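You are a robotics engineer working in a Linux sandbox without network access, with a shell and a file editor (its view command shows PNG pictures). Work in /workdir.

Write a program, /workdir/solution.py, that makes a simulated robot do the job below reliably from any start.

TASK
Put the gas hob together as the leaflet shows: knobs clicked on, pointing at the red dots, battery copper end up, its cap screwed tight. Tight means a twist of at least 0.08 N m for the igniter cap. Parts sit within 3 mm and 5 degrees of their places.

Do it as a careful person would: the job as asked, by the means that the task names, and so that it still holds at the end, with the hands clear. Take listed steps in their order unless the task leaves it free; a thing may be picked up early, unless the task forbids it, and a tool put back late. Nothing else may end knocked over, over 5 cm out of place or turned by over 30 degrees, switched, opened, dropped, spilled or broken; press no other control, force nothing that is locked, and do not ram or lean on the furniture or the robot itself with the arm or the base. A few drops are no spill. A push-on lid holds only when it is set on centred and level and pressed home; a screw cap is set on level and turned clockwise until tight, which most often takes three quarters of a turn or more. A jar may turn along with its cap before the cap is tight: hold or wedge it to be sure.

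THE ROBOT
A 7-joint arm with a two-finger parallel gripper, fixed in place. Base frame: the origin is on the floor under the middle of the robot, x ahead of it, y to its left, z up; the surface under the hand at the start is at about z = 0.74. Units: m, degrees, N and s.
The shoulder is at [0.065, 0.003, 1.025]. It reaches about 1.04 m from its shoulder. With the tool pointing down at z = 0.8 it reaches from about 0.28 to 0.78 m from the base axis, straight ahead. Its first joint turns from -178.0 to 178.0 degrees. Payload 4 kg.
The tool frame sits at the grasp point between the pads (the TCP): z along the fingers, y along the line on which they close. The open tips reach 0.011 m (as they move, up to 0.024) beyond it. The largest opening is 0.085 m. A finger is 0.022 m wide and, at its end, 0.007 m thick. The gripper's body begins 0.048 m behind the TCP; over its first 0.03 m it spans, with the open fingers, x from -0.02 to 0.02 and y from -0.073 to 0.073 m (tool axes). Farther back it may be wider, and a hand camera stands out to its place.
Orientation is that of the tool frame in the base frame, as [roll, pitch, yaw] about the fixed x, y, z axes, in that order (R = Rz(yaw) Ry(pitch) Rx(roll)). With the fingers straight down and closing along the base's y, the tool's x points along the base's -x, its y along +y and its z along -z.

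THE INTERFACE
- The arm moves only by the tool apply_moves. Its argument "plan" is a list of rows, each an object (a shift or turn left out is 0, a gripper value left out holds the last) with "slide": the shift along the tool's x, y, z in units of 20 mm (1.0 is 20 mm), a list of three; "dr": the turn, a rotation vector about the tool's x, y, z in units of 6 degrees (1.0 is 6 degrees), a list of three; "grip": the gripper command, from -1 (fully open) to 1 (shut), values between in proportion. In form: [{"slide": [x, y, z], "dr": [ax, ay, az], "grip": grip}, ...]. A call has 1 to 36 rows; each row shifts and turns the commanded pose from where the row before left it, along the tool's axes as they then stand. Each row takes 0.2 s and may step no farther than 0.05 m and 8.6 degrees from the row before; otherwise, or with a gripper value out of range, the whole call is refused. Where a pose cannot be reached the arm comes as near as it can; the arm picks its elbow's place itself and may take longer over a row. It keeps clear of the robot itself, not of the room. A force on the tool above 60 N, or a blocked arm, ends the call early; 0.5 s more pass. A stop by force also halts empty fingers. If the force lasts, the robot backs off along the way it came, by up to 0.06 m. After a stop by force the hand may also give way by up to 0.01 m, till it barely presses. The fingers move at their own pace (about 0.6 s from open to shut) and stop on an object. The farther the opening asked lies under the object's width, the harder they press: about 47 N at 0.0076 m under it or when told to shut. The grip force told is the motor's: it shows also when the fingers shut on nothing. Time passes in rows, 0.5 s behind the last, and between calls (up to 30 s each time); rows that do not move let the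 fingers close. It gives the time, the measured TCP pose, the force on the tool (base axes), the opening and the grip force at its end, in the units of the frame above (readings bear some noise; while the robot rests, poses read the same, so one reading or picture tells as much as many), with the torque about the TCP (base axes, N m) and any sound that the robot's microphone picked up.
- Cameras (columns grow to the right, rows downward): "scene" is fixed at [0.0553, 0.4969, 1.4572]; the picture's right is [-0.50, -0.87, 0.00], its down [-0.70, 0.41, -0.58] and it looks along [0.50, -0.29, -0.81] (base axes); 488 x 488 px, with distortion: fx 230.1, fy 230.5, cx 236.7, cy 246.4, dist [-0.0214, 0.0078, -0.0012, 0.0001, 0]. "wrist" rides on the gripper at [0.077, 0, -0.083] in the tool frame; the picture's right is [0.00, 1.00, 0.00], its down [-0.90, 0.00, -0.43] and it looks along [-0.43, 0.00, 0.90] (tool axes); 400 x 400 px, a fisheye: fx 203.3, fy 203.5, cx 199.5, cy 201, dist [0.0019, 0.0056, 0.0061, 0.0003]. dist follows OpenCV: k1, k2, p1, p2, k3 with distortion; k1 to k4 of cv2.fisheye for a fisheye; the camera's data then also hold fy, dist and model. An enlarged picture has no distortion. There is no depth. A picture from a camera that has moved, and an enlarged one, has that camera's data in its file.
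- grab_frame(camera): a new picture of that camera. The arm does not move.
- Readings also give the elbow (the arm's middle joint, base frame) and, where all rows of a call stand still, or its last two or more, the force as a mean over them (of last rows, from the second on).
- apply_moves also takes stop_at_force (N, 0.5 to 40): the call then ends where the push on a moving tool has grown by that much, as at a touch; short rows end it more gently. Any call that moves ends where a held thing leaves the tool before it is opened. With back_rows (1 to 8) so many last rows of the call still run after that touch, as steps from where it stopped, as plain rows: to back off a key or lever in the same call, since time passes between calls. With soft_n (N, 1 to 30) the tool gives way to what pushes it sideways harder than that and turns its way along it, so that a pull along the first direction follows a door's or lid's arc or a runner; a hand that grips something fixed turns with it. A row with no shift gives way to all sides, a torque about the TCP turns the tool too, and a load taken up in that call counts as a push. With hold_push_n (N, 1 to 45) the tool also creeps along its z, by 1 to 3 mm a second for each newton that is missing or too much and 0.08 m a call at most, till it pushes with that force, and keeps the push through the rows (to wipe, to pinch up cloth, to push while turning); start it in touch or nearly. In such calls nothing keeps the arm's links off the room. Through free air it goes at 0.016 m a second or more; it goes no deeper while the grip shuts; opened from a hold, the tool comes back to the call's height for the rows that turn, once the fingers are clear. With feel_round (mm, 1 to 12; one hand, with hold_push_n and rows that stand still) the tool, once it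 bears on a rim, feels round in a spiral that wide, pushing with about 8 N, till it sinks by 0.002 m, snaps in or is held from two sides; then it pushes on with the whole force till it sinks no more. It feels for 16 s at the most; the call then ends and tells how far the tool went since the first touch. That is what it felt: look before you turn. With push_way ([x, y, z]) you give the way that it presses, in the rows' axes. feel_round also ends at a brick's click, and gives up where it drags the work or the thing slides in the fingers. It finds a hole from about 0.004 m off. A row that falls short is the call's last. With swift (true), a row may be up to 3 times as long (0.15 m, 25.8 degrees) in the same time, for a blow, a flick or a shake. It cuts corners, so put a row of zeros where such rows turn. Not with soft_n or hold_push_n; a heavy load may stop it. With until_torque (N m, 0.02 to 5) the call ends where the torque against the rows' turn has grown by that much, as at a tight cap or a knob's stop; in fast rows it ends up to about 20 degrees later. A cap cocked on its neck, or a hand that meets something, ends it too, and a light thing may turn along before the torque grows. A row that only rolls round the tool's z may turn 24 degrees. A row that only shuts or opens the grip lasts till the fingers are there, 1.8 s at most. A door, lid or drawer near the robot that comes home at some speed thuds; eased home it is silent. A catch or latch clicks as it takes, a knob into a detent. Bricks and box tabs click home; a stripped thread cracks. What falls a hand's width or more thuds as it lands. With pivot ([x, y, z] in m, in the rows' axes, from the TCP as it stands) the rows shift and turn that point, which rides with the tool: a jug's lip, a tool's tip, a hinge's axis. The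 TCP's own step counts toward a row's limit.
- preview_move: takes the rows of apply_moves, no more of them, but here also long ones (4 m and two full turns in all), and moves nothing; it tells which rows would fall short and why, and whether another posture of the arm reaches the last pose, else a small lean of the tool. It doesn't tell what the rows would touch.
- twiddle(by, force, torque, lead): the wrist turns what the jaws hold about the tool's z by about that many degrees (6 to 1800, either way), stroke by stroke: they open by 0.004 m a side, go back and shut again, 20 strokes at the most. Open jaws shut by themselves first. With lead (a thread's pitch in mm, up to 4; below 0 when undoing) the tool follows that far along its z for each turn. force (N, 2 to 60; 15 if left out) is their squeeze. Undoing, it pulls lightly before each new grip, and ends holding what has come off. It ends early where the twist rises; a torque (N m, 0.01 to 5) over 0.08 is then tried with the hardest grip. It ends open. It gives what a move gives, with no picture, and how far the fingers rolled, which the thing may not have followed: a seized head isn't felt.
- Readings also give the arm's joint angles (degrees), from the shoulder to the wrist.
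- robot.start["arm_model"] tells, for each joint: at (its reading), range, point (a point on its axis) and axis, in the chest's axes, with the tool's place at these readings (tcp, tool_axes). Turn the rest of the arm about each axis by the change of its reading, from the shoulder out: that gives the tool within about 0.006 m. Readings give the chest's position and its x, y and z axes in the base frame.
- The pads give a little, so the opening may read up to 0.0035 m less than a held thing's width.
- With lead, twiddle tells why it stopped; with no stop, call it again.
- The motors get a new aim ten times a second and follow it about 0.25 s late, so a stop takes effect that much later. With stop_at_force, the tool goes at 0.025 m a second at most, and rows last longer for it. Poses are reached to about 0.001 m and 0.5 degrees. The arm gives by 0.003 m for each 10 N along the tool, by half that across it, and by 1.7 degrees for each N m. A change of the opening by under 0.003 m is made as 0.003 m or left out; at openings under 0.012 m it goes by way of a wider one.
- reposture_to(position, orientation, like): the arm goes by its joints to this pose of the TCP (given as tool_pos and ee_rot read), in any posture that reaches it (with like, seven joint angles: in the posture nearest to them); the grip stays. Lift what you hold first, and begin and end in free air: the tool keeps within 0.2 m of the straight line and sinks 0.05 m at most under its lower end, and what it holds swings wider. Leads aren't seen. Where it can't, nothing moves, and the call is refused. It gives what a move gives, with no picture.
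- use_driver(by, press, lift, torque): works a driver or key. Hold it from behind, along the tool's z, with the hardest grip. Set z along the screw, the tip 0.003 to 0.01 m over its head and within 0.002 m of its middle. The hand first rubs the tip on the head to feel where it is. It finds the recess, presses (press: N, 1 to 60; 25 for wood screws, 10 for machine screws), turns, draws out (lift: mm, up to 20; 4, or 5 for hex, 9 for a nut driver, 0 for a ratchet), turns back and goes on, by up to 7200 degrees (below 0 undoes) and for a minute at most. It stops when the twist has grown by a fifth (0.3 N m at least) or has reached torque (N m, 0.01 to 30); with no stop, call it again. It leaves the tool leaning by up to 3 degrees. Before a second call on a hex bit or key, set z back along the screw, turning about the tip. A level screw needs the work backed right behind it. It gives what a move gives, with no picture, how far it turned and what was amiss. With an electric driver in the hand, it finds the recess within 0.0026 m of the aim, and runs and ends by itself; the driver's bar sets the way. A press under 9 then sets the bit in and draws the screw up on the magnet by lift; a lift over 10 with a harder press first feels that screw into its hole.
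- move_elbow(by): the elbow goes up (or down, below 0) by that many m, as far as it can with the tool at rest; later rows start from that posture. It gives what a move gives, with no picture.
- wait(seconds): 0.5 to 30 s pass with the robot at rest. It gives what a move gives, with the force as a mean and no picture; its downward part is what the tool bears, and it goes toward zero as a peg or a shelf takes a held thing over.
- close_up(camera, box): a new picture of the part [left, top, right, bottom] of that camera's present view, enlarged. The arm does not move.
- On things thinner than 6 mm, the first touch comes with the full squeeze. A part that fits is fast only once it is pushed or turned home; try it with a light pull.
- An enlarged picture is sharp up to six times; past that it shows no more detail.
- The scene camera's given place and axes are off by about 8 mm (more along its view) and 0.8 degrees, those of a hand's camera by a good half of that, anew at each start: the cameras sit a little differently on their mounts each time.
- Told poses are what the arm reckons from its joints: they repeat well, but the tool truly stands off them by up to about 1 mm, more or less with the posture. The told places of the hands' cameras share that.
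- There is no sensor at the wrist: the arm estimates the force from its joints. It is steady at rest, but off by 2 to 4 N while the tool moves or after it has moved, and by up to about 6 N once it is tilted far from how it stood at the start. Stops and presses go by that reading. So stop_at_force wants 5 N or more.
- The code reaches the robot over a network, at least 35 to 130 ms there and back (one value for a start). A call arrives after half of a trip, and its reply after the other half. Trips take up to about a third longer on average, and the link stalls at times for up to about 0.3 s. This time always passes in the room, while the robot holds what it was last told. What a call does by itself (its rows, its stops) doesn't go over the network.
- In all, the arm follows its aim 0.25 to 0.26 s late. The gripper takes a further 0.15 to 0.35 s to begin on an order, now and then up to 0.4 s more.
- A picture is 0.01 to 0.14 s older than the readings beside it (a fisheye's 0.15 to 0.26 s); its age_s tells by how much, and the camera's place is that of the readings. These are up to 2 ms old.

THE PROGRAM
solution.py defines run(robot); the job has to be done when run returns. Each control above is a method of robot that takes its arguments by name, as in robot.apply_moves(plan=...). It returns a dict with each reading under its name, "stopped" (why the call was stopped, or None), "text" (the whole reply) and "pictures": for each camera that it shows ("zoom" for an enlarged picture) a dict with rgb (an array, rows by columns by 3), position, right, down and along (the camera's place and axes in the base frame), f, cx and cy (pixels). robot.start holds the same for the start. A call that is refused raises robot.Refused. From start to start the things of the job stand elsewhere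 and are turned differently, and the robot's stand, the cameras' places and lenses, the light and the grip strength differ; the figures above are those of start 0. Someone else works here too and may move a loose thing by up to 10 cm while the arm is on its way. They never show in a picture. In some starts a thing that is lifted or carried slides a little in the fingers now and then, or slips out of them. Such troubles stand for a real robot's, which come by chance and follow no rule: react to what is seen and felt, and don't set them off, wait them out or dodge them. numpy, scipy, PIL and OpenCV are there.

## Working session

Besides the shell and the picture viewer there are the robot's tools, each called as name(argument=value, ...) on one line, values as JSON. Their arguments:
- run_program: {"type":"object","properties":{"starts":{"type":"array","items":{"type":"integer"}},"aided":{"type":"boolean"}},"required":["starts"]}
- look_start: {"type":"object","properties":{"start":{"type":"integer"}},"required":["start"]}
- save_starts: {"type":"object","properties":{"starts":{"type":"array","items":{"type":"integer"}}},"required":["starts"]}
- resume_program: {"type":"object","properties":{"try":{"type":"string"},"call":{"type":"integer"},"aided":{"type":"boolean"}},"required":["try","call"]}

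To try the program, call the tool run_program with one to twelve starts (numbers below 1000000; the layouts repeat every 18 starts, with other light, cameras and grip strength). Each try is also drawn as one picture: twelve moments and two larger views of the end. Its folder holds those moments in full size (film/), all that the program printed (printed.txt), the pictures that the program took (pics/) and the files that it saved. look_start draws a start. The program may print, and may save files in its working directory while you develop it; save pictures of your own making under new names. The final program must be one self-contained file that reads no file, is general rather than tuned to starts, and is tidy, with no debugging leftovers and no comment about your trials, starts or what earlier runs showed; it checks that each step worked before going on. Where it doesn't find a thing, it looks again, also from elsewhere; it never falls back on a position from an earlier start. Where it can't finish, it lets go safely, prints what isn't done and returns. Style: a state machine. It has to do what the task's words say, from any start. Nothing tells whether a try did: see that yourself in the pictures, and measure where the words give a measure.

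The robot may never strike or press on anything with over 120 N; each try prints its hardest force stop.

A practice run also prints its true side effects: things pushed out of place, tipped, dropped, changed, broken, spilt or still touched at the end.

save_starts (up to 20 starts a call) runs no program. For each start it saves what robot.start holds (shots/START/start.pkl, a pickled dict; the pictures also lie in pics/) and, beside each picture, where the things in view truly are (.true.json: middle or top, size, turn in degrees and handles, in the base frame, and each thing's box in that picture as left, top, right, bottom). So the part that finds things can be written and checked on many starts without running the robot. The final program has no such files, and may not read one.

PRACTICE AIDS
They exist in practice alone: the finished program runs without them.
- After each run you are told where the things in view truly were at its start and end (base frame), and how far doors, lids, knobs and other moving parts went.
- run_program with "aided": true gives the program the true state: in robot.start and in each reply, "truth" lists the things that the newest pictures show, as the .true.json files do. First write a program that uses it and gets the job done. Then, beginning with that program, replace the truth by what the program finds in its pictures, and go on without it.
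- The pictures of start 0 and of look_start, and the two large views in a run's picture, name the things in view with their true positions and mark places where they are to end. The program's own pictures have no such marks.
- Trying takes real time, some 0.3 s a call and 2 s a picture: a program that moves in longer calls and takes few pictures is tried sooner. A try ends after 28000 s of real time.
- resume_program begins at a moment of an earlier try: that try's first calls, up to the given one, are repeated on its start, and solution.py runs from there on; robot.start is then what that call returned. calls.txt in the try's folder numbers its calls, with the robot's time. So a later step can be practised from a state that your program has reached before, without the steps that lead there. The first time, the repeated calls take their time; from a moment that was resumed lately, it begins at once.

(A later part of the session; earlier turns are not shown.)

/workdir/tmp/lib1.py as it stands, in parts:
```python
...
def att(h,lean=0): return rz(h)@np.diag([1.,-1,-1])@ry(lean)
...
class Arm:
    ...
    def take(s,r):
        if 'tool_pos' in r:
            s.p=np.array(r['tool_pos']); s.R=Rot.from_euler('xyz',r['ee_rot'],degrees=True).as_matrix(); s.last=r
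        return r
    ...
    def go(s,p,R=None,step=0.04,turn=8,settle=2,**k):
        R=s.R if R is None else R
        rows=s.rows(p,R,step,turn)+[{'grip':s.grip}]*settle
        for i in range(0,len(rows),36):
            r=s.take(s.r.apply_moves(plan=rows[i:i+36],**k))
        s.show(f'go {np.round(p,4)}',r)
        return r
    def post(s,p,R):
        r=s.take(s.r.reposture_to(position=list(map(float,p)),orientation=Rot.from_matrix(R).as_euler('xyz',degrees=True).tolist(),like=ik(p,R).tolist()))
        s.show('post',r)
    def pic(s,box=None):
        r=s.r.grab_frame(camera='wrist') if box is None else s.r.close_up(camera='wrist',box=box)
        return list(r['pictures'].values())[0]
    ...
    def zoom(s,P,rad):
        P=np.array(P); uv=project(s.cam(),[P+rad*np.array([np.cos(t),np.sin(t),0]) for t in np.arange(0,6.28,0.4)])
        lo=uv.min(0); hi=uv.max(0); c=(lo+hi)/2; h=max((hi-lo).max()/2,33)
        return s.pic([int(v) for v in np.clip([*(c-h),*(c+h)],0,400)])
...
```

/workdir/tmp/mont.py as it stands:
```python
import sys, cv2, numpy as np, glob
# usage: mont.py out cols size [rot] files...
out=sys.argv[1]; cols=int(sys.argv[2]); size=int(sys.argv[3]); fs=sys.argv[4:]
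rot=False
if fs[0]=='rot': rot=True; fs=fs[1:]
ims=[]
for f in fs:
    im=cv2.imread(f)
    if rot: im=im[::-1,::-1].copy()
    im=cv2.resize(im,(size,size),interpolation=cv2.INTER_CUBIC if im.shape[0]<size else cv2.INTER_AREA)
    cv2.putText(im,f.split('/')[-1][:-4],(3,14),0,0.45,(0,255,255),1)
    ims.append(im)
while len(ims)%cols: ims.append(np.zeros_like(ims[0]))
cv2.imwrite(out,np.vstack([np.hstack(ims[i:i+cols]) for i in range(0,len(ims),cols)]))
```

```bash
cd /workdir; ls runs/008_start0; cat runs/008_start0/log.txt | head -56
```

```text
calls.txt
film
film.png
log.txt
pics
printed.txt
solution.py
post 8.0 [0.4502, 0.0003, 1.0797] [-179.7, 0.0, 0.0] [1.6, -0.3, -2.5] 0.0851
go [ 0.45 -0.1   0.9 ] 9.9 [0.4501, -0.1019, 0.9009] [179.8, 0.1, 0.1] [2.0, -0.2, -1.4] 0.0851
rel [1, 0, 0] 10.7 [0.4507, -0.101, 0.9009] [179.7, 0.2, 0.1] [2.2, -0.4, -1.9] 0.0851
rel [1, 0, 0] 11.4 [0.4506, -0.1011, 0.9008] [179.7, 0.2, 0.1] [2.2, -0.5, -1.9] 0.0851
rel [1, 0, 0] 12.2 [0.4515, -0.1017, 0.9007] [179.7, 0.2, 0.1] [2.7, -0.2, -1.7] 0.0851
rel [1, 0, 0] 12.9 [0.4515, -0.1016, 0.9007] [179.7, 0.2, 0.1] [2.6, -0.2, -1.7] 0.0851
rel [-1, 0, 0] 13.7 [0.4515, -0.1016, 0.9008] [179.7, 0.2, 0.1] [2.6, -0.2, -1.7] 0.0851
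rel [-1, 0, 0] 14.4 [0.4515, -0.1016, 0.9008] [179.7, 0.2, 0.1] [2.7, -0.2, -1.7] 0.0851
rel [-1, 0, 0] 15.2 [0.4506, -0.101, 0.901] [179.7, 0.2, 0.1] [3.2, -0.3, -1.7] 0.0851
rel [-1, 0, 0] 15.9 [0.4506, -0.101, 0.901] [179.7, 0.2, 0.1] [3.1, -0.3, -1.6] 0.0851
rel [0, 1, 0] 16.7 [0.45, -0.102, 0.9008] [179.7, 0.2, 0.1] [2.9, -0.1, -1.8] 0.0851
rel [0, 1, 0] 17.4 [0.4501, -0.1019, 0.9009] [179.7, 0.2, 0.1] [2.9, -0.1, -1.8] 0.0851
rel [0, 1, 0] 18.2 [0.4495, -0.1027, 0.9006] [179.7, 0.2, 0.1] [2.9, 0.2, -2.0] 0.0851
rel [0, 1, 0] 18.9 [0.4507, -0.1031, 0.9009] [179.7, 0.2, 0.1] [2.8, 0.8, -2.3] 0.0851
rel [0, -1, 0] 19.7 [0.4506, -0.1031, 0.9008] [179.7, 0.2, 0.1] [2.8, 0.8, -2.3] 0.0851
rel [0, -1, 0] 20.4 [0.4499, -0.1019, 0.9009] [179.7, 0.2, 0.1] [2.5, 0.1, -1.9] 0.0851
rel [0, -1, 0] 21.2 [0.45, -0.102, 0.9007] [179.7, 0.2, 0.1] [2.5, 0.0, -1.9] 0.0851
rel [0, -1, 0] 21.9 [0.45, -0.102, 0.9007] [179.7, 0.2, 0.1] [2.5, 0.1, -1.8] 0.0851
rel [0, 0, 1] 22.7 [0.45, -0.102, 0.9007] [179.7, 0.2, 0.1] [2.4, 0.1, -1.9] 0.0851
rel [0, 0, 1] 23.4 [0.4503, -0.1006, 0.8996] [179.7, 0.2, 0.1] [2.3, -0.4, -1.7] 0.0851
rel [0, 0, 1] 24.2 [0.4504, -0.1007, 0.8998] [179.7, 0.2, 0.1] [2.4, -0.4, -1.7] 0.0851
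rel [0, 0, 1] 24.9 [0.4505, -0.1009, 0.8986] [179.7, 0.2, 0.1] [3.0, -0.3, -1.8] 0.0851
rel [0, 0, -1] 25.7 [0.4506, -0.1009, 0.8987] [179.7, 0.2, 0.1] [3.0, -0.3, -1.8] 0.0851
rel [0, 0, -1] 26.4 [0.4507, -0.1009, 0.8998] [179.7, 0.1, 0.1] [2.8, -0.4, -1.4] 0.0851
rel [0, 0, -1] 27.2 [0.4506, -0.1009, 0.8997] [179.7, 0.2, 0.1] [2.7, -0.4, -1.4] 0.0851
rel [0, 0, -1] 27.9 [0.4507, -0.101, 0.901] [179.7, 0.2, 0.1] [2.1, -0.8, -1.2] 0.0851
go [0.4  0.15 0.9 ] 29.9 [0.3994, 0.1505, 0.8991] [179.8, -0.1, 0.0] [2.2, -2.4, -0.2] 0.0851
go [0.4  0.15 0.9 ] 30.6 [0.4001, 0.1497, 0.9003] [180.0, -0.1, 0.0] [1.7, -1.6, -0.3] 0.0851
go [0.4  0.15 0.9 ] 31.4 [0.4001, 0.1497, 0.9002] [180.0, -0.1, 0.0] [1.7, -1.6, -0.3] 0.0851
go [0.4  0.15 0.9 ] 32.1 [0.4001, 0.1497, 0.9002] [180.0, -0.1, 0.0] [1.7, -1.5, -0.3] 0.0851
go [0.4  0.15 0.87] 34.9 [0.4001, 0.1504, 0.8703] [-179.7, 0.3, 0.0] [1.7, 1.0, -0.2] 0.0851
go [0.4  0.15 0.9 ] 36.0 [0.3993, 0.15, 0.9007] [-180.0, -0.2, 0.0] [2.5, -0.6, -0.5] 0.0851
go [0.4  0.15 0.87] 37.8 [0.4004, 0.1498, 0.8689] [-180.0, -0.1, 0.0] [1.0, -1.2, -1.0] 0.0851
go [0.5 0.  0.9] 40.1 [0.4995, 0.0009, 0.9] [179.7, 0.1, 0.0] [3.3, 1.1, -0.7] 0.0851
go [0.5 0.  0.9] 40.9 [0.5005, 0.0002, 0.9004] [-179.9, -0.1, 0.0] [3.0, 0.8, -0.9] 0.0851
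go [0.5 0.  0.9] 41.6 [0.4999, -0.0009, 0.9005] [-179.9, -0.1, 0.0] [2.5, 0.8, -0.9] 0.0851
go [0.5 0.  0.9] 43.1 [0.4997, -0.0004, 0.9] [180.0, 0.3, 0.0] [3.5, 0.9, 0.4] 0.0851
go [0.5  0.   0.87] 45.9 [0.4999, -0.0002, 0.8703] [180.0, 0.3, 0.0] [1.2, 1.5, -0.3] 0.0851
go [0.5 0.  0.9] 47.8 [0.4999, 0.0, 0.8991] [179.8, -0.1, 0.0] [2.4, -0.7, -2.2] 0.0851
go [0.5  0.   0.87] 49.5 [0.4997, -0.0007, 0.8702] [-179.8, -0.3, 0.0] [1.5, -0.8, 1.4] 0.0851
go [ 0.6  -0.15  0.9 ] 51.8 [0.6006, -0.1493, 0.901] [179.8, 0.0, 0.1] [0.8, -0.5, 0.6] 0.0851
go [ 0.6  -0.15  0.9 ] 52.6 [0.5999, -0.1503, 0.9001] [179.8, 0.0, 0.1] [0.9, 0.0, 0.3] 0.0851
go [ 0.6  -0.15  0.9 ] 53.3 [0.5997, -0.1491, 0.8991] [-179.6, 0.1, -0.2] [1.1, -0.6, -0.1] 0.0851
go [ 0.6  -0.15  0.9 ] 54.1 [0.6001, -0.1503, 0.9003] [-179.7, 0.1, -0.3] [1.0, -0.6, -1.0] 0.0851
go [ 0.6  -0.15  0.87] 56.8 [0.6003, -0.151, 0.8698] [179.9, 0.1, 0.1] [1.2, -0.3, 0.1] 0.0851
go [ 0.6  -0.15  0.9 ] 58.2 [0.5995, -0.15, 0.9006] [179.6, -0.3, 0.1] [2.4, 0.7, -2.5] 0.0851
go [ 0.6  -0.15  0.87] 60.0 [0.6001, -0.15, 0.8692] [179.9, 0.2, 0.1] [1.6, 0.7, -1.6] 0.0851
grip -0.5 61.1 [0.6, -0.1498, 0.8692] [-179.7, -0.1, 0.1] [1.8, 1.0, -1.9] 0.0641
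grip 0 62.3 [0.6, -0.1498, 0.8692] [-179.7, -0.1, 0.1] [1.8, 1.0, -2.0] 0.042
grip 0.5 63.7 [0.6, -0.1499, 0.8692] [-179.7, -0.1, 0.1] [1.9, 1.0, -1.9] 0.0213
grip 0.8 64.9 [0.6, -0.1498, 0.8692] [-179.7, -0.1, 0.1] [1.9, 1.0, -1.9] 0.0084
grip 0.9 66.5 [0.6, -0.1498, 0.8692] [-179.7, -0.1, 0.1] [1.9, 1.0, -2.0] 0.0053
grip 1 67.8 [0.6, -0.1498, 0.8692] [-179.7, -0.1, 0.1] [2.0, 1.0, -1.9] 0.0
grip -1 69.3 [0.6, -0.1498, 0.8692] [-179.7, -0.1, 0.1] [1.9, 1.0, -1.9] 0.0848
go [0.42 0.03 1.05] 72.0 [0.4206, 0.0311, 1.0508] [-179.9, 0.2, 0.0] [2.5, -0.1, -1.5] 0.0848
go [0.45 0.   1.  ] 75.5 [0.4499, -0.0011, 0.9993] [-180.0, 0.3, 90.0] [2.0, 1.0, -0.3] 0.0848
```

```bash
cd /workdir
cat > tmp/vis0.py <<'E'
import json, glob, cv2, numpy as np
from scipy.spatial.transform import Rotation as Rot
from scipy.optimize import least_squares
np.set_printoptions(precision=4,suppress=True,linewidth=170)
def load(f):
    d=json.load(open(f[:-4]+'.json'))
    for k in ('position','right','down','along','dist'):
        if k in d: d[k]=np.array(d[k])
    d['rgb']=cv2.imread(f)[:,:,::-1].copy(); d['name']=f.split('/')[-1][:-4]
    R=np.stack([d['right'],d['down'],d['along']],1); u,s,vt=np.linalg.svd(R); d['R']=u@vt
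    return d
def proj(pic,P,delta=np.zeros(6)):
    R=pic['R']@Rot.from_rotvec(delta[3:]).as_matrix(); p=pic['position']+pic['R']@delta[:3]
    c=(np.asarray(P)-p)@R
    if pic.get('model')=='fisheye':
        r=np.hypot(c[...,0],c[...,1]); th=np.arctan2(r,c[...,2]); k=pic['dist']
        td=th*(1+k[0]*th**2+k[1]*th**4+k[2]*th**6+k[3]*th**8)
        s=td/np.maximum(r,1e-9)
        return np.stack([pic['f']*c[...,0]*s+pic['cx'],pic['fy']*c[...,1]*s+pic['cy']],-1)
    return np.stack([pic['f']*c[...,0]/c[...,2]+pic['cx'],pic['f']*c[...,1]/c[...,2]+pic['cy']],-1)
def ortho(pic,c,half,z,res,delta=np.zeros(6)):
    n=int(half/res); g=(np.arange(-n,n+1))*res
    X,Y=np.meshgrid(c[0]-g,c[1]-g,indexing='ij')
    uv=proj(pic,np.stack([X,Y,np.full_like(X,z)],-1),delta).astype(np.float32)
    return cv2.remap(pic['rgb'],uv[...,0],uv[...,1],cv2.INTER_LINEAR)
def dots(pic):
    im=pic['rgb'].astype(float); red=(im[...,0]-np.maximum(im[...,1],im[...,2]))/(im[...,0]+10)
    n,lab,st,ce=cv2.connectedComponentsWithStats((red>0.3).astype(np.uint8))
    out=[]
    for i in range(1,n):
        if not 4<=st[i,4]<3000: continue
        m=cv2.dilate((lab==i).astype(np.uint8),np.ones((5,5)))>0
        ring=(cv2.dilate(m.astype(np.uint8),np.ones((5,5)))>0)&~m
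        if m[0].any() or m[-1].any() or m[:,0].any() or m[:,-1].any(): continue
        if np.percentile(im[...,2][ring],10)<110 or red[ring].max()>0.2: continue
        g=im[...,1]; w=np.clip(1-g/np.median(g[ring]),0,None)*m
        ys,xs=np.nonzero(m); w=w[m]
        out.append((xs@w/w.sum(),ys@w/w.sum()))
    return np.array(out).reshape(-1,2)
E
cat > tmp/ba0.py <<'E'
import sys; sys.path.insert(0,'tmp')
from vis0 import *
fs=sorted(glob.glob('runs/008_start0/pics/*.png'))[-40:]
pics=[load(f) for f in fs]
p=pics[0]; print(p['name'],dots(p))
# init by intersect z=.78
def back(pic,uv,z):
    return least_squares(lambda x:proj(pic,[x[0],x[1],z])-uv,[0.45,-0.1]).x
D=np.array(sorted([[*back(p,uv,0.78),0.78] for uv in dots(p)])); print(D)
obs=[]
for p in pics:
    for uv in dots(p):
        e=np.linalg.norm(proj(p,D)-uv,axis=1)/p['f']; j=e.argmin()
        if e[j]<0.09: obs.append((p,j,uv))
print(len(obs))
for kind in ('wrist','zoom','_'):
  for off in (0,0.5,-0.5):
    o=[x for x in obs if kind in x[0]['name']]
    def res(x): return np.concatenate([(proj(p,x[6:].reshape(4,3)[j],x[:6])-uv-off)/p['f']*np.linalg.norm(p['position']-D[j])*1000 for p,j,uv in o])
    r=least_squares(res,np.r_[np.zeros(6),D.ravel()],loss='soft_l1',f_scale=0.5,x_scale=0.001)
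    print(kind,off,len(o),r.x[:3]*1000,np.degrees(r.x[3:6]),'rms mm',np.sqrt(np.mean(r.fun**2)),np.median(abs(r.fun)))
  print(r.x[6:].reshape(4,3))
for (p,j,uv),e in zip(o,r.fun.reshape(-1,2)): print(p['name'],j,e.round(2),end='; ')
E
python3 tmp/ba0.py
```

```text
075_wrist [[328.0219  80.1896]
 [325.4639 114.8425]]
[[ 0.5103 -0.2082  0.78  ]
 [ 0.5792 -0.2088  0.78  ]]
22Traceback (most recent call last):
  File "/workdir/tmp/ba0.py", line 20, in <module>
    r=least_squares(res,np.r_[np.zeros(6),D.ravel()],loss='soft_l1',f_scale=0.5,x_scale=0.001)
    return func(*args, **kwargs)
    vector_fun = VectorFunction(
        fun_wrapped,
    ...<6 lines>...
        workers=workers
    )
    self._update_fun()
    ~~~~~~~~~~~~~~~~^^
    self.f = self.fun_wrapped(xp_copy(self.x))
             ~~~~~~~~~~~~~~~~^^^^^^^^^^^^^^^^^
    return np.atleast_1d(self.fun(x))
                         ~~~~~~~~^^^
    return self.f(x, *self.args, **self.kwargs)
           ~~~~~~^^^^^^^^^^^^^^^^^^^^^^^^^^^^^^
  File "/workdir/tmp/ba0.py", line 19, in res
    def res(x): return np.concatenate([(proj(p,x[6:].reshape(4,3)[j],x[:6])-uv-off)/p['f']*np.linalg.norm(p['position']-D[j])*1000 for p,j,uv in o])
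                                               ~~~~~~~~~~~~~^^^^^
ValueError: cannot reshape array of size 6 into shape (4,3)
```

```bash
cd /workdir; sed -i 's/^D=np.array(sorted.*$/D=np.array([[0.371+0.0*i+x,-0.2075,0.785] for i,x in enumerate((0.0,0.069,0.139,0.208))]); D[:,0]=[0.342,0.40,0.457,0.515]/' tmp/ba0.py; python3 - <<'E'
import sys; sys.path.insert(0,'tmp')
from vis0 import *
fs=sorted(glob.glob('runs/008_start0/pics/*.png'))[-40:]
for f in fs[::4]:
    p=load(f)
    print(p['name'],[least_squares(lambda x:proj(p,[x[0],x[1],0.785])-uv,[0.45,-0.1]).x.round(3).tolist() for uv in dots(p)])
E
python3 tmp/mont.py tmp/m.png 5 300 $(ls runs/008_start0/pics/*wrist.png | tail -10)
```

```text
075_wrist [[0.578, -0.205], [0.51, -0.205]]
080_wrist []
086_wrist [[0.438, -0.206], [0.507, -0.205], [0.369, -0.206], [0.577, -0.206]]
091_wrist [[0.436, -0.192], [0.51, -0.192], [0.362, -0.191], [0.585, -0.192], [0.307, 0.181]]
097_wrist [[0.579, -0.197], [0.506, -0.197], [0.361, -0.196]]
102_wrist [[0.363, -0.201], [0.51, -0.2], [0.437, -0.2]]
108_wrist [[0.37, -0.199], [0.442, -0.199], [0.513, -0.199], [0.584, -0.198]]
113_wrist []
119_wrist []
124_wrist []
```

View /workdir/tmp/m.png

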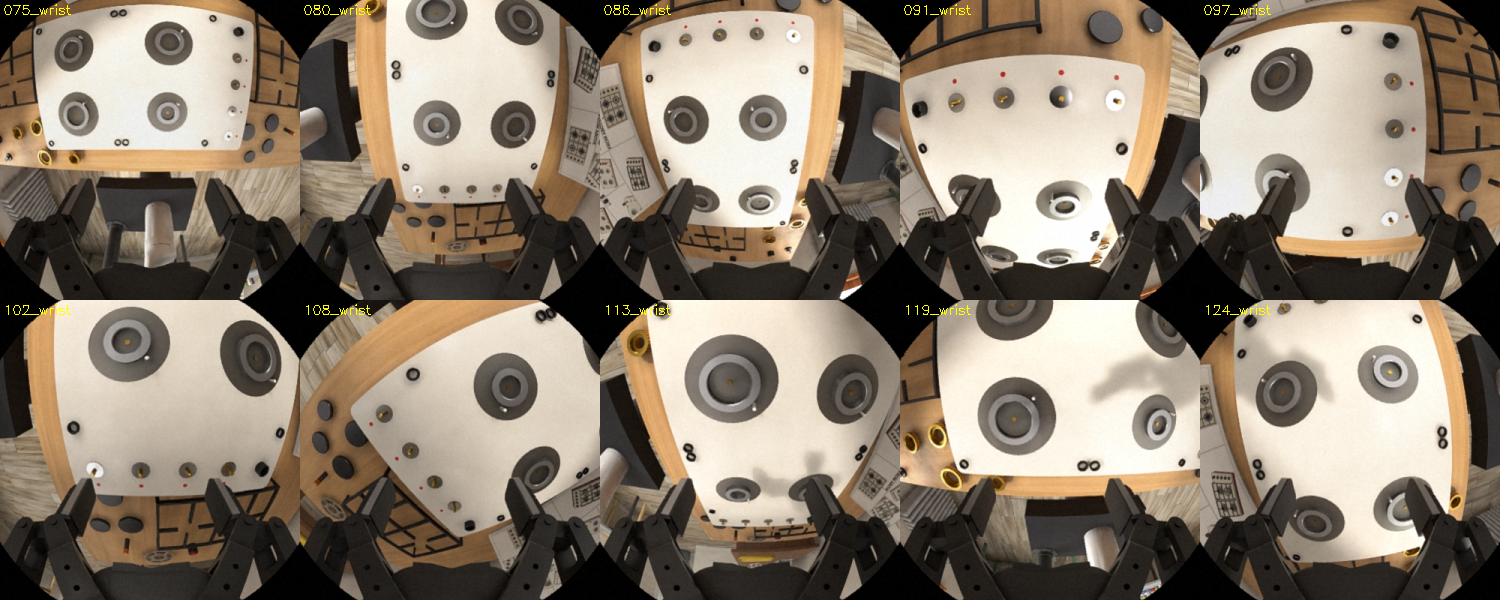

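```bash
cd /workdir; sed -i 's/^D=np.array(\[\[0.371.*$/D=np.array([[x,-0.195,0.8] for x in (0.372,0.439,0.506,0.573)])/' tmp/ba0.py; python3 tmp/ba0.py
```

```text
075_wrist [[328.0219  80.1896]
 [325.4639 114.8425]]
46
wrist 0 20 [-0.0468  0.6845 11.8238] [-0.6306  0.0624  0.0465] rms mm 0.3354572247163705 0.21723814800913654
wrist 0.5 20 [-0.1254  0.5453 11.7082] [-0.5193 -0.0576 -0.0186] rms mm 0.3393702014686819 0.23496209875821344
wrist -0.5 20 [ 0.0294  0.827  11.9399] [-0.7415  0.1822  0.1126] rms mm 0.33365149466913796 0.20076345860189015
[[ 0.3783 -0.1808  0.8101]
 [ 0.4391 -0.1812  0.8097]
 [ 0.4998 -0.1812  0.8098]
 [ 0.5607 -0.1815  0.8097]]
zoom 0 26 [-0.7188  0.5415 12.3141] [-0.5666  0.1101  0.0938] rms mm 0.2933677453755041 0.16428392196578304
zoom 0.5 26 [-0.7488  0.2133 12.171 ] [-0.556   0.0459 -0.0229] rms mm 0.31905285573267633 0.1843646116334714
zoom -0.5 26 [-0.6676  0.8893 12.5952] [-0.5687  0.1709  0.2013] rms mm 0.3248623653796611 0.16576993040622795
[[ 0.3783 -0.1807  0.8099]
 [ 0.4391 -0.1809  0.8101]
 [ 0.4997 -0.1811  0.8099]
 [ 0.5604 -0.1813  0.81  ]]
_ 0 46 [-0.3684  0.8592 12.166 ] [-0.5445  0.0583  0.1028] rms mm 0.38251834542462493 0.2714716721750177
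_ 0.5 46 [-0.5177  0.4267 12.0574] [-0.5355  0.0076 -0.018 ] rms mm 0.3551718844928885 0.23033861006600143
_ -0.5 46 [-0.2157  1.3484 12.4897] [-0.5354  0.1092  0.2129] rms mm 0.4769092775594789 0.35357084634589964
[[ 0.3783 -0.1805  0.8105]
 [ 0.439  -0.1808  0.8104]
 [ 0.4996 -0.1811  0.8101]
 [ 0.5602 -0.1813  0.8102]]
075_wrist 3 [0.18 0.25]; 075_wrist 2 [0.33 0.08]; 077_zoom 3 [-0.63 -0.36]; 077_zoom 2 [-0.14 -0.3 ]; 077_zoom 1 [0.1  0.14]; 077_zoom 0 [ 0.35 -0.18]; 083_zoom 0 [-0.25 -0.12]; 083_zoom 1 [-0.2  -0.16]; 083_zoom 2 [-0.35 -0.42]; 083_zoom 3 [-0.37 -0.51]; 086_wrist 1 [0.56 0.54]; 086_wrist 2 [0.68 0.4 ]; 086_wrist 0 [0.28 0.69]; 086_wrist 3 [0.93 0.32]; 087_zoom 2 [0.   0.06]; 087_zoom 3 [ 0.06 -0.16]; 088_zoom 1 [-0.24 -0.16]; 088_zoom 0 [-0.41  0.14]; 091_wrist 1 [-0.3   0.43]; 091_wrist 2 [-0.07  0.36]; 091_wrist 0 [-0.56  0.43]; 091_wrist 3 [0.19 0.45]; 092_zoom 3 [-0.49  0.04]; 092_zoom 2 [-0.45  0.02]; 093_zoom 1 [-0.37 -0.12]; 093_zoom 0 [-0.47 -0.05]; 097_wrist 3 [0.91 0.15]; 097_wrist 2 [1.17 0.28]; 097_wrist 0 [1.47 0.62]; 099_zoom 3 [ 0.79 -0.32]; 099_zoom 2 [ 0.88 -0.01]; 100_zoom 0 [ 0.45 -0.15]; 102_wrist 0 [0.26 0.73]; 102_wrist 2 [0.71 0.48]; 102_wrist 1 [0.56 0.7 ]; 105_zoom 0 [-0.69 -0.36]; 105_zoom 1 [-0.3  -0.35]; 105_zoom 2 [-0.1  -0.63]; 108_wrist 0 [ 0.   -0.04]; 108_wrist 1 [0.16 0.31]; 108_wrist 2 [0.33 0.38]; 108_wrist 3 [0.93 0.76]; 109_zoom 0 [-0.4  -0.43]; 111_zoom 1 [-0.66 -0.7 ]; 111_zoom 2 [-0.51 -0.7 ]; 111_zoom 3 [-0.31 -0.4 ]; 
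```

```bash
cd /workdir; cat tmp/lib1.py > solution.py; cat >> solution.py <<'E'
def run(robot):
    a=Arm(robot)
    out=open('log.txt','w')
    def show(tag,r): print(tag,r['time_s'],r['tool_pos'],r['ee_rot'],r['ft_force'],r['gripper_width'],r['stopped'],file=out)
    a.show=show
    a.post([0.45,0,1.08],att(0))
    a.grip=1
    for P,z0,z1 in (([0.47,0.09],0.86,0.81),([0.45,-0.1],0.86,0.81),([0.62,0.30],0.79,0.74),([0.3,0.5],0.79,0.74)):
        if z0<0.8:
            P=[0.47,0.36] if P[0]>0.5 else [0.45,0.56]
        a.go([*P,0.9],att(0)); a.go([*P,z0],att(0))
        a.go([*P,z1],att(0),step=0.002,stop_at_force=6,settle=0)
        show('wait',a.take(robot.wait(seconds=0.5)))
        a.go([*P,0.9],att(0))
    a.grip=-1
    for p,h,l in (([0.42,0.03,1.05],0,0),([0.45,0.0,1.0],90,0),([0.45,0.0,1.0],-90,0),([0.45,-0.1,0.92],-90,0),([0.45,-0.1,0.92],0,30),([0.45,-0.2,0.95],90,-25),([0.55,-0.1,0.95],150,0),([0.45,0.15,0.94],90,-20),([0.36,0.15,0.94],0,20),([0.5,0.1,0.94],-100,30),([0.45,0.0,0.92],90,35),([0.45,0.2,0.95],-90,-25),([0.55,0.15,0.95],0,-20),([0.55,-0.1,0.95],0,-20)):
        a.go(p,att(h,l))
        for b in ([0,0,400,400],[40,60,220,240],[180,60,360,240]): a.pic(b)
    out.close()
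E
```

```text
(no output)
```

run_program(starts=[0])

```text
start 0: the program ran to its end; ended at 98 s after 77 calls; force stops 1, the hardest at 60 N; side effects: none; picture: runs/009_start0/film.png
truly, at the start (base frame, m): large burner crown middle [0.282, 0.378, 0.749], turned 8.0 degrees; large burner cap middle [0.407, -0.358, 0.747], turned -2.0 degrees; medium burner crown middle [0.375, 0.481, 0.749], turned 31.0 degrees; medium burner cap middle [0.371, -0.261, 0.747], turned 2.0 degrees; small burner crown middle [0.281, 0.263, 0.749], turned -128.0 degrees; small burner cap middle [0.287, -0.296, 0.747], turned -7.0 degrees; medium burner crown middle [0.388, 0.379, 0.749], turned -96.0 degrees; medium burner cap middle [0.327, -0.368, 0.747], turned -99.0 degrees; pan grate middle [0.611, 0.427, 0.761], turned -92.0 degrees; pan grate middle [0.611, -0.332, 0.761], turned -87.0 degrees; coffee pot trivet middle [0.484, -0.545, 0.746], turned -70.0 degrees; igniter battery middle [0.39, -0.442, 0.765], turned 93.0 degrees; hob knob middle [0.275, 0.599, 0.751], turned -63.0 degrees; hob knob middle [0.354, 0.626, 0.751], turned -180.0 degrees; hob knob middle [0.537, 0.69, 0.751], turned -9.0 degrees; hob knob middle [0.599, 0.582, 0.751], turned 147.0 degrees
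truly, at the end (base frame, m): large burner crown middle [0.282, 0.378, 0.749], turned 8.0 degrees; large burner cap middle [0.407, -0.358, 0.747], turned -2.0 degrees; medium burner crown middle [0.375, 0.481, 0.749], turned 31.0 degrees; medium burner cap middle [0.371, -0.261, 0.747], turned 2.0 degrees; small burner crown middle [0.281, 0.263, 0.749], turned -128.0 degrees; small burner cap middle [0.287, -0.296, 0.747], turned -7.0 degrees; medium burner crown middle [0.388, 0.379, 0.749], turned -96.0 degrees; medium burner cap middle [0.327, -0.368, 0.747], turned -99.0 degrees; pan grate middle [0.611, 0.427, 0.761], turned -92.0 degrees; pan grate middle [0.611, -0.332, 0.761], turned -87.0 degrees; coffee pot trivet middle [0.484, -0.545, 0.746], turned -70.0 degrees; igniter battery middle [0.39, -0.442, 0.765], turned 93.0 degrees; hob knob middle [0.275, 0.599, 0.751], turned -63.0 degrees; hob knob middle [0.354, 0.626, 0.751], turned -180.0 degrees; hob knob middle [0.537, 0.69, 0.751], turned -9.0 degrees; hob knob middle [0.599, 0.582, 0.751], turned 147.0 degrees
```

```bash
cd /workdir; cat runs/009_start0/log.txt | grep -B1 wait; python3 - <<'E'
import sys; sys.path.insert(0,'tmp')
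from vis0 import *
fs=sorted(glob.glob('runs/009_start0/pics/*zoom.png'))
for f in fs[:3]:
    p=load(f); print(p['name'],p['f'],p['cx'],p['cy'])
p=load(fs[0])
d=np.r_[np.array([-0.7,0.54,12.3])/1000,np.radians([-0.567,0.11,0.094])]
im=ortho(p,[0.5,0.03],0.27,0.81,0.0005,d)[:,:,::-1].copy()
for x in np.arange(0.25,0.76,0.05):
    v=int((0.77-x)/0.0005); cv2.line(im,(0,v),(1080,v),(255,0,0),1); cv2.putText(im,f'{x:.2f}',(0,v),0,0.5,(255,0,0))
for y in np.arange(-0.2,0.3,0.05):
    u=int((0.30-y)/0.0005); cv2.line(im,(u,0),(u,1080),(255,0,0),1); cv2.putText(im,f'{y:.2f}',(u,180),0,0.5,(255,0,0))
cv2.imwrite('tmp/m.png',im[160:1000])
E
```

```text
go [0.47 0.09 0.81] 15.2 [0.4709, 0.0901, 0.8333] [-179.8, -0.1, -0.1] [3.3, -1.0, 0.4] 0.0 stopped in row 17: the force on the tool changed by as much as was asked; the commanded pose now lies on the row's line, as far along as the tool got
wait 16.2 [0.4709, 0.0901, 0.8334] [-179.8, -0.1, -0.1] [3.2, -1.1, -0.1] 0.0 None
--
go [ 0.45 -0.1   0.81] 24.6 [0.4501, -0.1003, 0.8335] [-179.7, 0.0, 0.0] [2.6, -0.4, 0.6] 0.0 stopped in row 16: the force on the tool changed by as much as was asked; the commanded pose now lies on the row's line, as far along as the tool got
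wait 25.6 [0.4502, -0.1002, 0.8336] [-179.7, 0.0, 0.0] [2.6, -0.4, 0.6] 0.0 None
--
go [0.47 0.36 0.74] 32.9 [0.4697, 0.3611, 0.8054] [179.8, 0.1, -0.1] [3.4, -0.5, 0.0] 0.0 stopped in row 3: the force on the tool changed by as much as was asked; the commanded pose now lies on the row's line, as far along as the tool got
wait 33.9 [0.4702, 0.3603, 0.8053] [179.8, 0.1, -0.1] [3.1, -0.8, 1.2] 0.0 None
--
go [0.45 0.56 0.74] 43.1 [0.4499, 0.5602, 0.7633] [180.0, 0.1, -0.1] [2.3, -0.2, 1.6] 0.0 stopped in row 17: the force on the tool changed by as much as was asked; the commanded pose now lies on the row's line, as far along as the tool got
wait 44.2 [0.45, 0.5604, 0.7634] [-179.9, 0.1, -0.1] [2.5, 0.1, 1.0] 0.0 None
031_zoom 93.2 199.8 199.8
032_zoom 292.1 364.4 324.9
033_zoom 290.6 33.1 324.8
```

View /workdir/tmp/m.png

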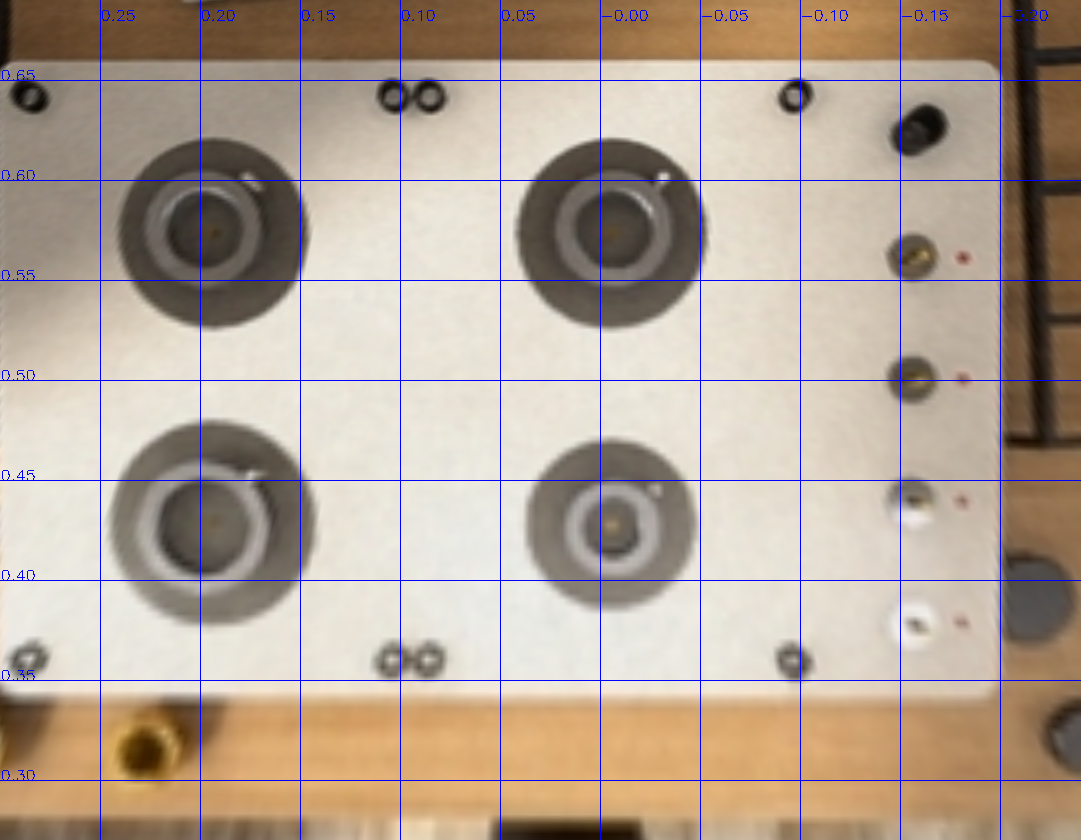

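```bash
cd /workdir
cat >> tmp/vis0.py <<'E'
def circ(c,r,n=72):
    t=np.arange(n)*2*np.pi/n
    return np.asarray(c)+r*np.stack([np.cos(t),np.sin(t),0*t],1)
def edges(pic,c,r,delta,search,pol,n=72,sig=1.0,minstep=0.03):
    "pol=+1: brighter outside"
    uv=proj(pic,circ(c,r,n),delta); uo=proj(pic,circ(c,r+0.0005,n),delta)
    t=np.roll(uv,-1,0)-np.roll(uv,1,0); nr=np.stack([t[:,1],-t[:,0]],1); nr/=np.linalg.norm(nr,axis=1,keepdims=True)
    nr*=np.sign(((uo-uv)*nr).sum(1))[:,None]
    px=pic['f']/((np.asarray(c)-pic['position'])@pic['along'])
    S=max(2,search*px); s=np.arange(-S,S+0.01,0.25)
    g=pic.setdefault('g',np.log(cv2.GaussianBlur(pic['rgb'].astype(np.float32).mean(2),(0,0),sig)+15))
    q=(uv[:,None]+s[None,:,None]*nr[:,None]).astype(np.float32)
    g=np.exp(g)
    f=lambda q:cv2.remap(g,q[...,0],q[...,1],cv2.INTER_CUBIC)
    a,b=f((q+0.7*nr[:,None]).astype(np.float32)),f((q-0.7*nr[:,None]).astype(np.float32))
    d=(a-b)*pol if pol else abs(a-b)
    k=d.argmax(1); i=np.arange(n)
    ok=(k>0)&(k<len(s)-1)&(q.min((1,2))>2)&(q.max((1,2))<397)&(d[i,k]/(a+b)[i,k]*2>minstep)
    return (uv+s[k,None]*nr)[ok],nr[ok],np.nonzero(ok)[0]
def hidden(pic,uv):
    x=(uv[:,0]-pic['cx'])/pic['f']; y=(uv[:,1]-pic['cy'])/pic['f']
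    return ((y>0.15)&(abs(x)>0.33))|(y>0.7)|(np.hypot(x,y)>2.2)
E
cat > tmp/ba1.py <<'E'
import sys; sys.path.insert(0,'tmp')
from vis0 import *
pics=[load(f) for f in sorted(glob.glob('runs/009_start0/pics/*zoom.png')+glob.glob('runs/008_start0/pics/*zoom.png'))]
pics=[p for p in pics if p['f']>200]
d=np.r_[np.array([-0.7,0.54,12.3])/1000,np.radians([-0.567,0.11,0.094])]
C={'discL':([0.428,0.195,0.8105,0.051],1),'discS':([0.428,-0.005,0.8105,0.042],1),'discM1':([0.573,0.195,0.8105,0.047],1),'discM2':([0.573,-0.005,0.8105,0.047],1)}
for i,x in enumerate((0.378,0.439,0.4997,0.5604)):
    C[f'dot{i}']=([x,-0.181,0.81,0.0028],1); C[f'bez{i}']=([x,-0.156,0.811,0.012],1)
names=list(C); X=np.array([C[k][0] for k in names])
for it,search in enumerate((0.002,0.001,0.001)):
    obs=[]
    for p in pics:
        for j,k in enumerate(names):
            if (X[j,:3]-p['position'])@p['along']<0.05: continue
            uv,nr,idx=edges(p,X[j,:3],X[j,3],d,search,C[k][1]); ok=~hidden(p,uv)
            if ok.sum()>30: obs.append((p,j,uv[ok][::3],nr[ok][::3],idx[ok][::3]))
    def res(x):
        Y=x[6:].reshape(-1,4)
        return np.concatenate([((proj(p,circ(Y[j,:3],Y[j,3])[idx],x[:6])-uv)*nr).sum(1)/p['f']*((X[j,:3]-p['position'])@p['along'])*1000 for p,j,uv,nr,idx in obs])
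    r=least_squares(res,np.r_[d,X.ravel()],loss='soft_l1',f_scale=0.5,x_scale=0.001,max_nfev=10)
    d=r.x[:6]; X=r.x[6:].reshape(-1,4)
    print(len(obs),d[:3]*1000,np.degrees(d[3:]),np.median(abs(r.fun)))
for k,x in zip(names,X): print(k,(x-[0.5,0.05,0.81,0])*1000)
np.save('tmp/d0.npy',d)
E
time python3 tmp/ba1.py
```

```text
127 [-0.7417 -0.0258 11.0163] [-0.7276  0.0942 -0.0261] 0.2452769240198918
131 [-0.8262 -0.0459 10.8781] [-0.7587  0.1136 -0.0269] 0.2504350542933371
135 [-0.8804 -0.0453 10.8535] [-0.764   0.1268 -0.0183] 0.2512485039214378
discL [-72.8334 144.213    0.0056  51.9283]
discS [-72.6375 -55.9029   0.7044  42.9069]
discM1 [ 73.2868 144.202   -0.3235  47.9592]
discM2 [ 73.2869 -55.8202   0.5654  47.8365]
dot0 [-121.1753 -231.3701    1.5757    2.8367]
bez0 [-120.8604 -205.2984    2.1636   12.8612]
dot1 [ -60.4901 -231.3835    1.3983    2.8173]
bez1 [ -60.6111 -205.6905    1.9077   12.1843]
dot2 [   0.2217 -231.3355    1.36      2.7453]
bez2 [   0.2444 -205.4104    2.2236   12.1287]
dot3 [  61.0434 -231.4014    1.252     2.7667]
bez3 [  61.0114 -205.4458    2.0761   12.2851]/workdir/tmp/vis0.py:57: RuntimeWarning: invalid value encountered in divide
  ok=(k>0)&(k<len(s)-1)&(q.min((1,2))>2)&(q.max((1,2))<397)&(d[i,k]/(a+b)[i,k]*2>minstep)

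real	0m7.857s
user	0m9.450s
sys	0m0.060s
```

```bash
cd /workdir; cat > tmp/ba2.py <<'E'
import sys; sys.path.insert(0,'tmp')
from vis0 import *
import warnings; warnings.simplefilter('ignore')
from scipy.sparse import lil_matrix
pics=[load(f) for f in sorted(glob.glob('runs/009_start0/pics/*zoom.png')+glob.glob('runs/008_start0/pics/*zoom.png'))]
pics=[p for p in pics if p['f']>200]
d=np.load('tmp/d0.npy')
st=[]
for p in pics:
    for i,q in enumerate(st):
        if np.linalg.norm(q[0]-p['position'])<0.001 and q[1]@p['right']>0.99: p['st']=i; break
    else: p['st']=len(st); st.append((p['position'],p['right']))
C={'discL':([-73,144.2,0.3,52],1),'discS':([-73,-55.8,0.3,43],1),'discM1':([73,144.2,0.3,48],1),'discM2':([73,-55.8,0.3,48],1)}
for i,x in enumerate((-121,-60.5,0.2,61)):
    C[f'dot{i}']=([x,-231.4,0.3,2.8],1); C[f'bez{i}']=([x,-205.5,1,12],1)
names=list(C); X=np.array([C[k][0] for k in names])/1000+[0.5,0.05,0.81,0]
D=np.tile(d,(len(st),1)); ns=len(st)
for it,search in enumerate((0.002,0.001,0.0008)):
    obs=[]
    for p in pics:
        for j,k in enumerate(names):
            if (X[j,:3]-p['position'])@p['along']<0.05: continue
            uv,nr,idx=edges(p,X[j,:3],X[j,3],D[p['st']],search,C[k][1]); ok=~hidden(p,uv)
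            if ok.sum()>30: obs.append((p,j,uv[ok][::2],nr[ok][::2],idx[ok][::2]))
    def res(x):
        Y=x[6*ns:].reshape(-1,4); D=x[:6*ns].reshape(-1,6)
        return np.concatenate([((proj(p,circ(Y[j,:3],Y[j,3])[idx],D[p['st']])-uv)*nr).sum(1)/p['f']*((X[j,:3]-p['position'])@p['along'])*1000 for p,j,uv,nr,idx in obs]+[((D-D.mean(0))/[.001,.001,.001,.004,.004,.004]*0.3).ravel(),(Y[:4,2]-0.8103)*30000,(D.mean(0)-d)*100])
    r=least_squares(res,np.r_[D.ravel(),X.ravel()],loss='soft_l1',f_scale=0.2,x_scale=0.001,max_nfev=8)
    D=r.x[:6*ns].reshape(-1,6); X=r.x[6*ns:].reshape(-1,4)
    print(len(obs),np.median(abs(r.fun)))
print(D.mean(0)*[1000,1000,1000,57.3,57.3,57.3],D.std(0)*[1000,1000,1000,57.3,57.3,57.3])
for k,x in zip(names,X): print(k,(x-[0.5,0.05,0.81,0])*1000)
import pickle
for p in pics: p['delta']=D[p['st']]
pickle.dump((pics,X),open('tmp/hobpics.pkl','wb'))
E
time python3 tmp/ba2.py
```

```text
136 0.15542787380360187
134 0.14616607998565656
134 0.1392118801349987
[-0.6771  0.1548 10.895  -0.6542  0.0964 -0.0471] [0.4494 0.6811 0.3244 0.1722 0.1178 0.0871]
discL [-72.4568 144.5126   0.3022  51.9118]
discS [-72.4342 -55.5104   0.2334  42.9262]
discM1 [ 73.6809 144.5838   0.3019  47.9636]
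discM2 [ 73.6651 -55.4663   0.2969  47.9217]
dot0 [-121.7303 -232.0301   -0.9048    2.8765]
bez0 [-121.3    -205.3055    0.1535   12.6336]
dot1 [ -60.4949 -231.938    -0.7425    2.8601]
bez1 [ -60.4965 -205.9904    0.1298   12.2186]
dot2 [   0.6743 -231.8276   -0.5628    2.8063]
bez2 [   0.7136 -205.7746    0.6536   12.1669]
dot3 [  61.7322 -231.7396   -0.4237    2.8104]
bez3 [  61.7821 -205.7701    0.3427   12.3953]
real	0m19.243s
user	0m22.041s
sys	0m0.172s
```

```bash
cd /workdir; cat > tmp/ba3.py <<'E'
import sys; sys.path.insert(0,'tmp')
from vis0 import *
import pickle
pics,X=pickle.load(open('tmp/hobpics.pkl','rb'))
H=np.array([0.5006,0.04955,0.81])
def best(P,n):
    out=[]
    for p in pics:
        v=P-p['position']; dz=v@p['along']
        if dz<0.04: continue
        uv=proj(p,P[None],p['delta'])
        if uv.min()<40 or uv.max()>360 or hidden(p,uv)[0]: continue
        out.append((p['f']/dz,np.degrees(np.arccos(-v[2]/np.linalg.norm(v))),p))
    out.sort(key=lambda t:-t[0]*(1+np.sin(np.radians(t[1]))*1.5))
    return [o[2] for o in out[:n]]
rows=[]
for c,half,cs in (([-73,-55],45,[(0,43),(8,22),(8,13)]),([122,-205],22,[(0,9),(14,9),(14,7.5)]),([0,-205],22,[(1,12),(16,3)]),([-141,54],22,[(0,8),(6,8),(6,4.5)])):
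    P=H+np.array([*c,5])/1000; row=[]
    for p in best(P,4):
        uv=proj(p,P,p['delta']); px=p['f']/((P-p['position'])@p['along']); s=200/(half/1000*px)
        M=np.array([[s,0,200-s*uv[0]],[0,s,200-s*uv[1]]]); im=cv2.warpAffine(p['rgb'],M,(400,400),flags=cv2.INTER_CUBIC)[:,:,::-1].copy()
        im=(255*(im/255.)**0.6).astype(np.uint8)
        for z,r in cs:
            for q in proj(p,circ(H+np.array([*c,z])/1000,r/1000,24),p['delta']):
                cv2.circle(im,tuple(np.round((q-uv)*s+200).astype(int)),1,(0,255,0),-1)
        row.append(im)
    rows.append(np.hstack(row))
cv2.imwrite('tmp/m.png',np.vstack(rows))
E
python3 tmp/ba3.py
```

```text
(no output)
```

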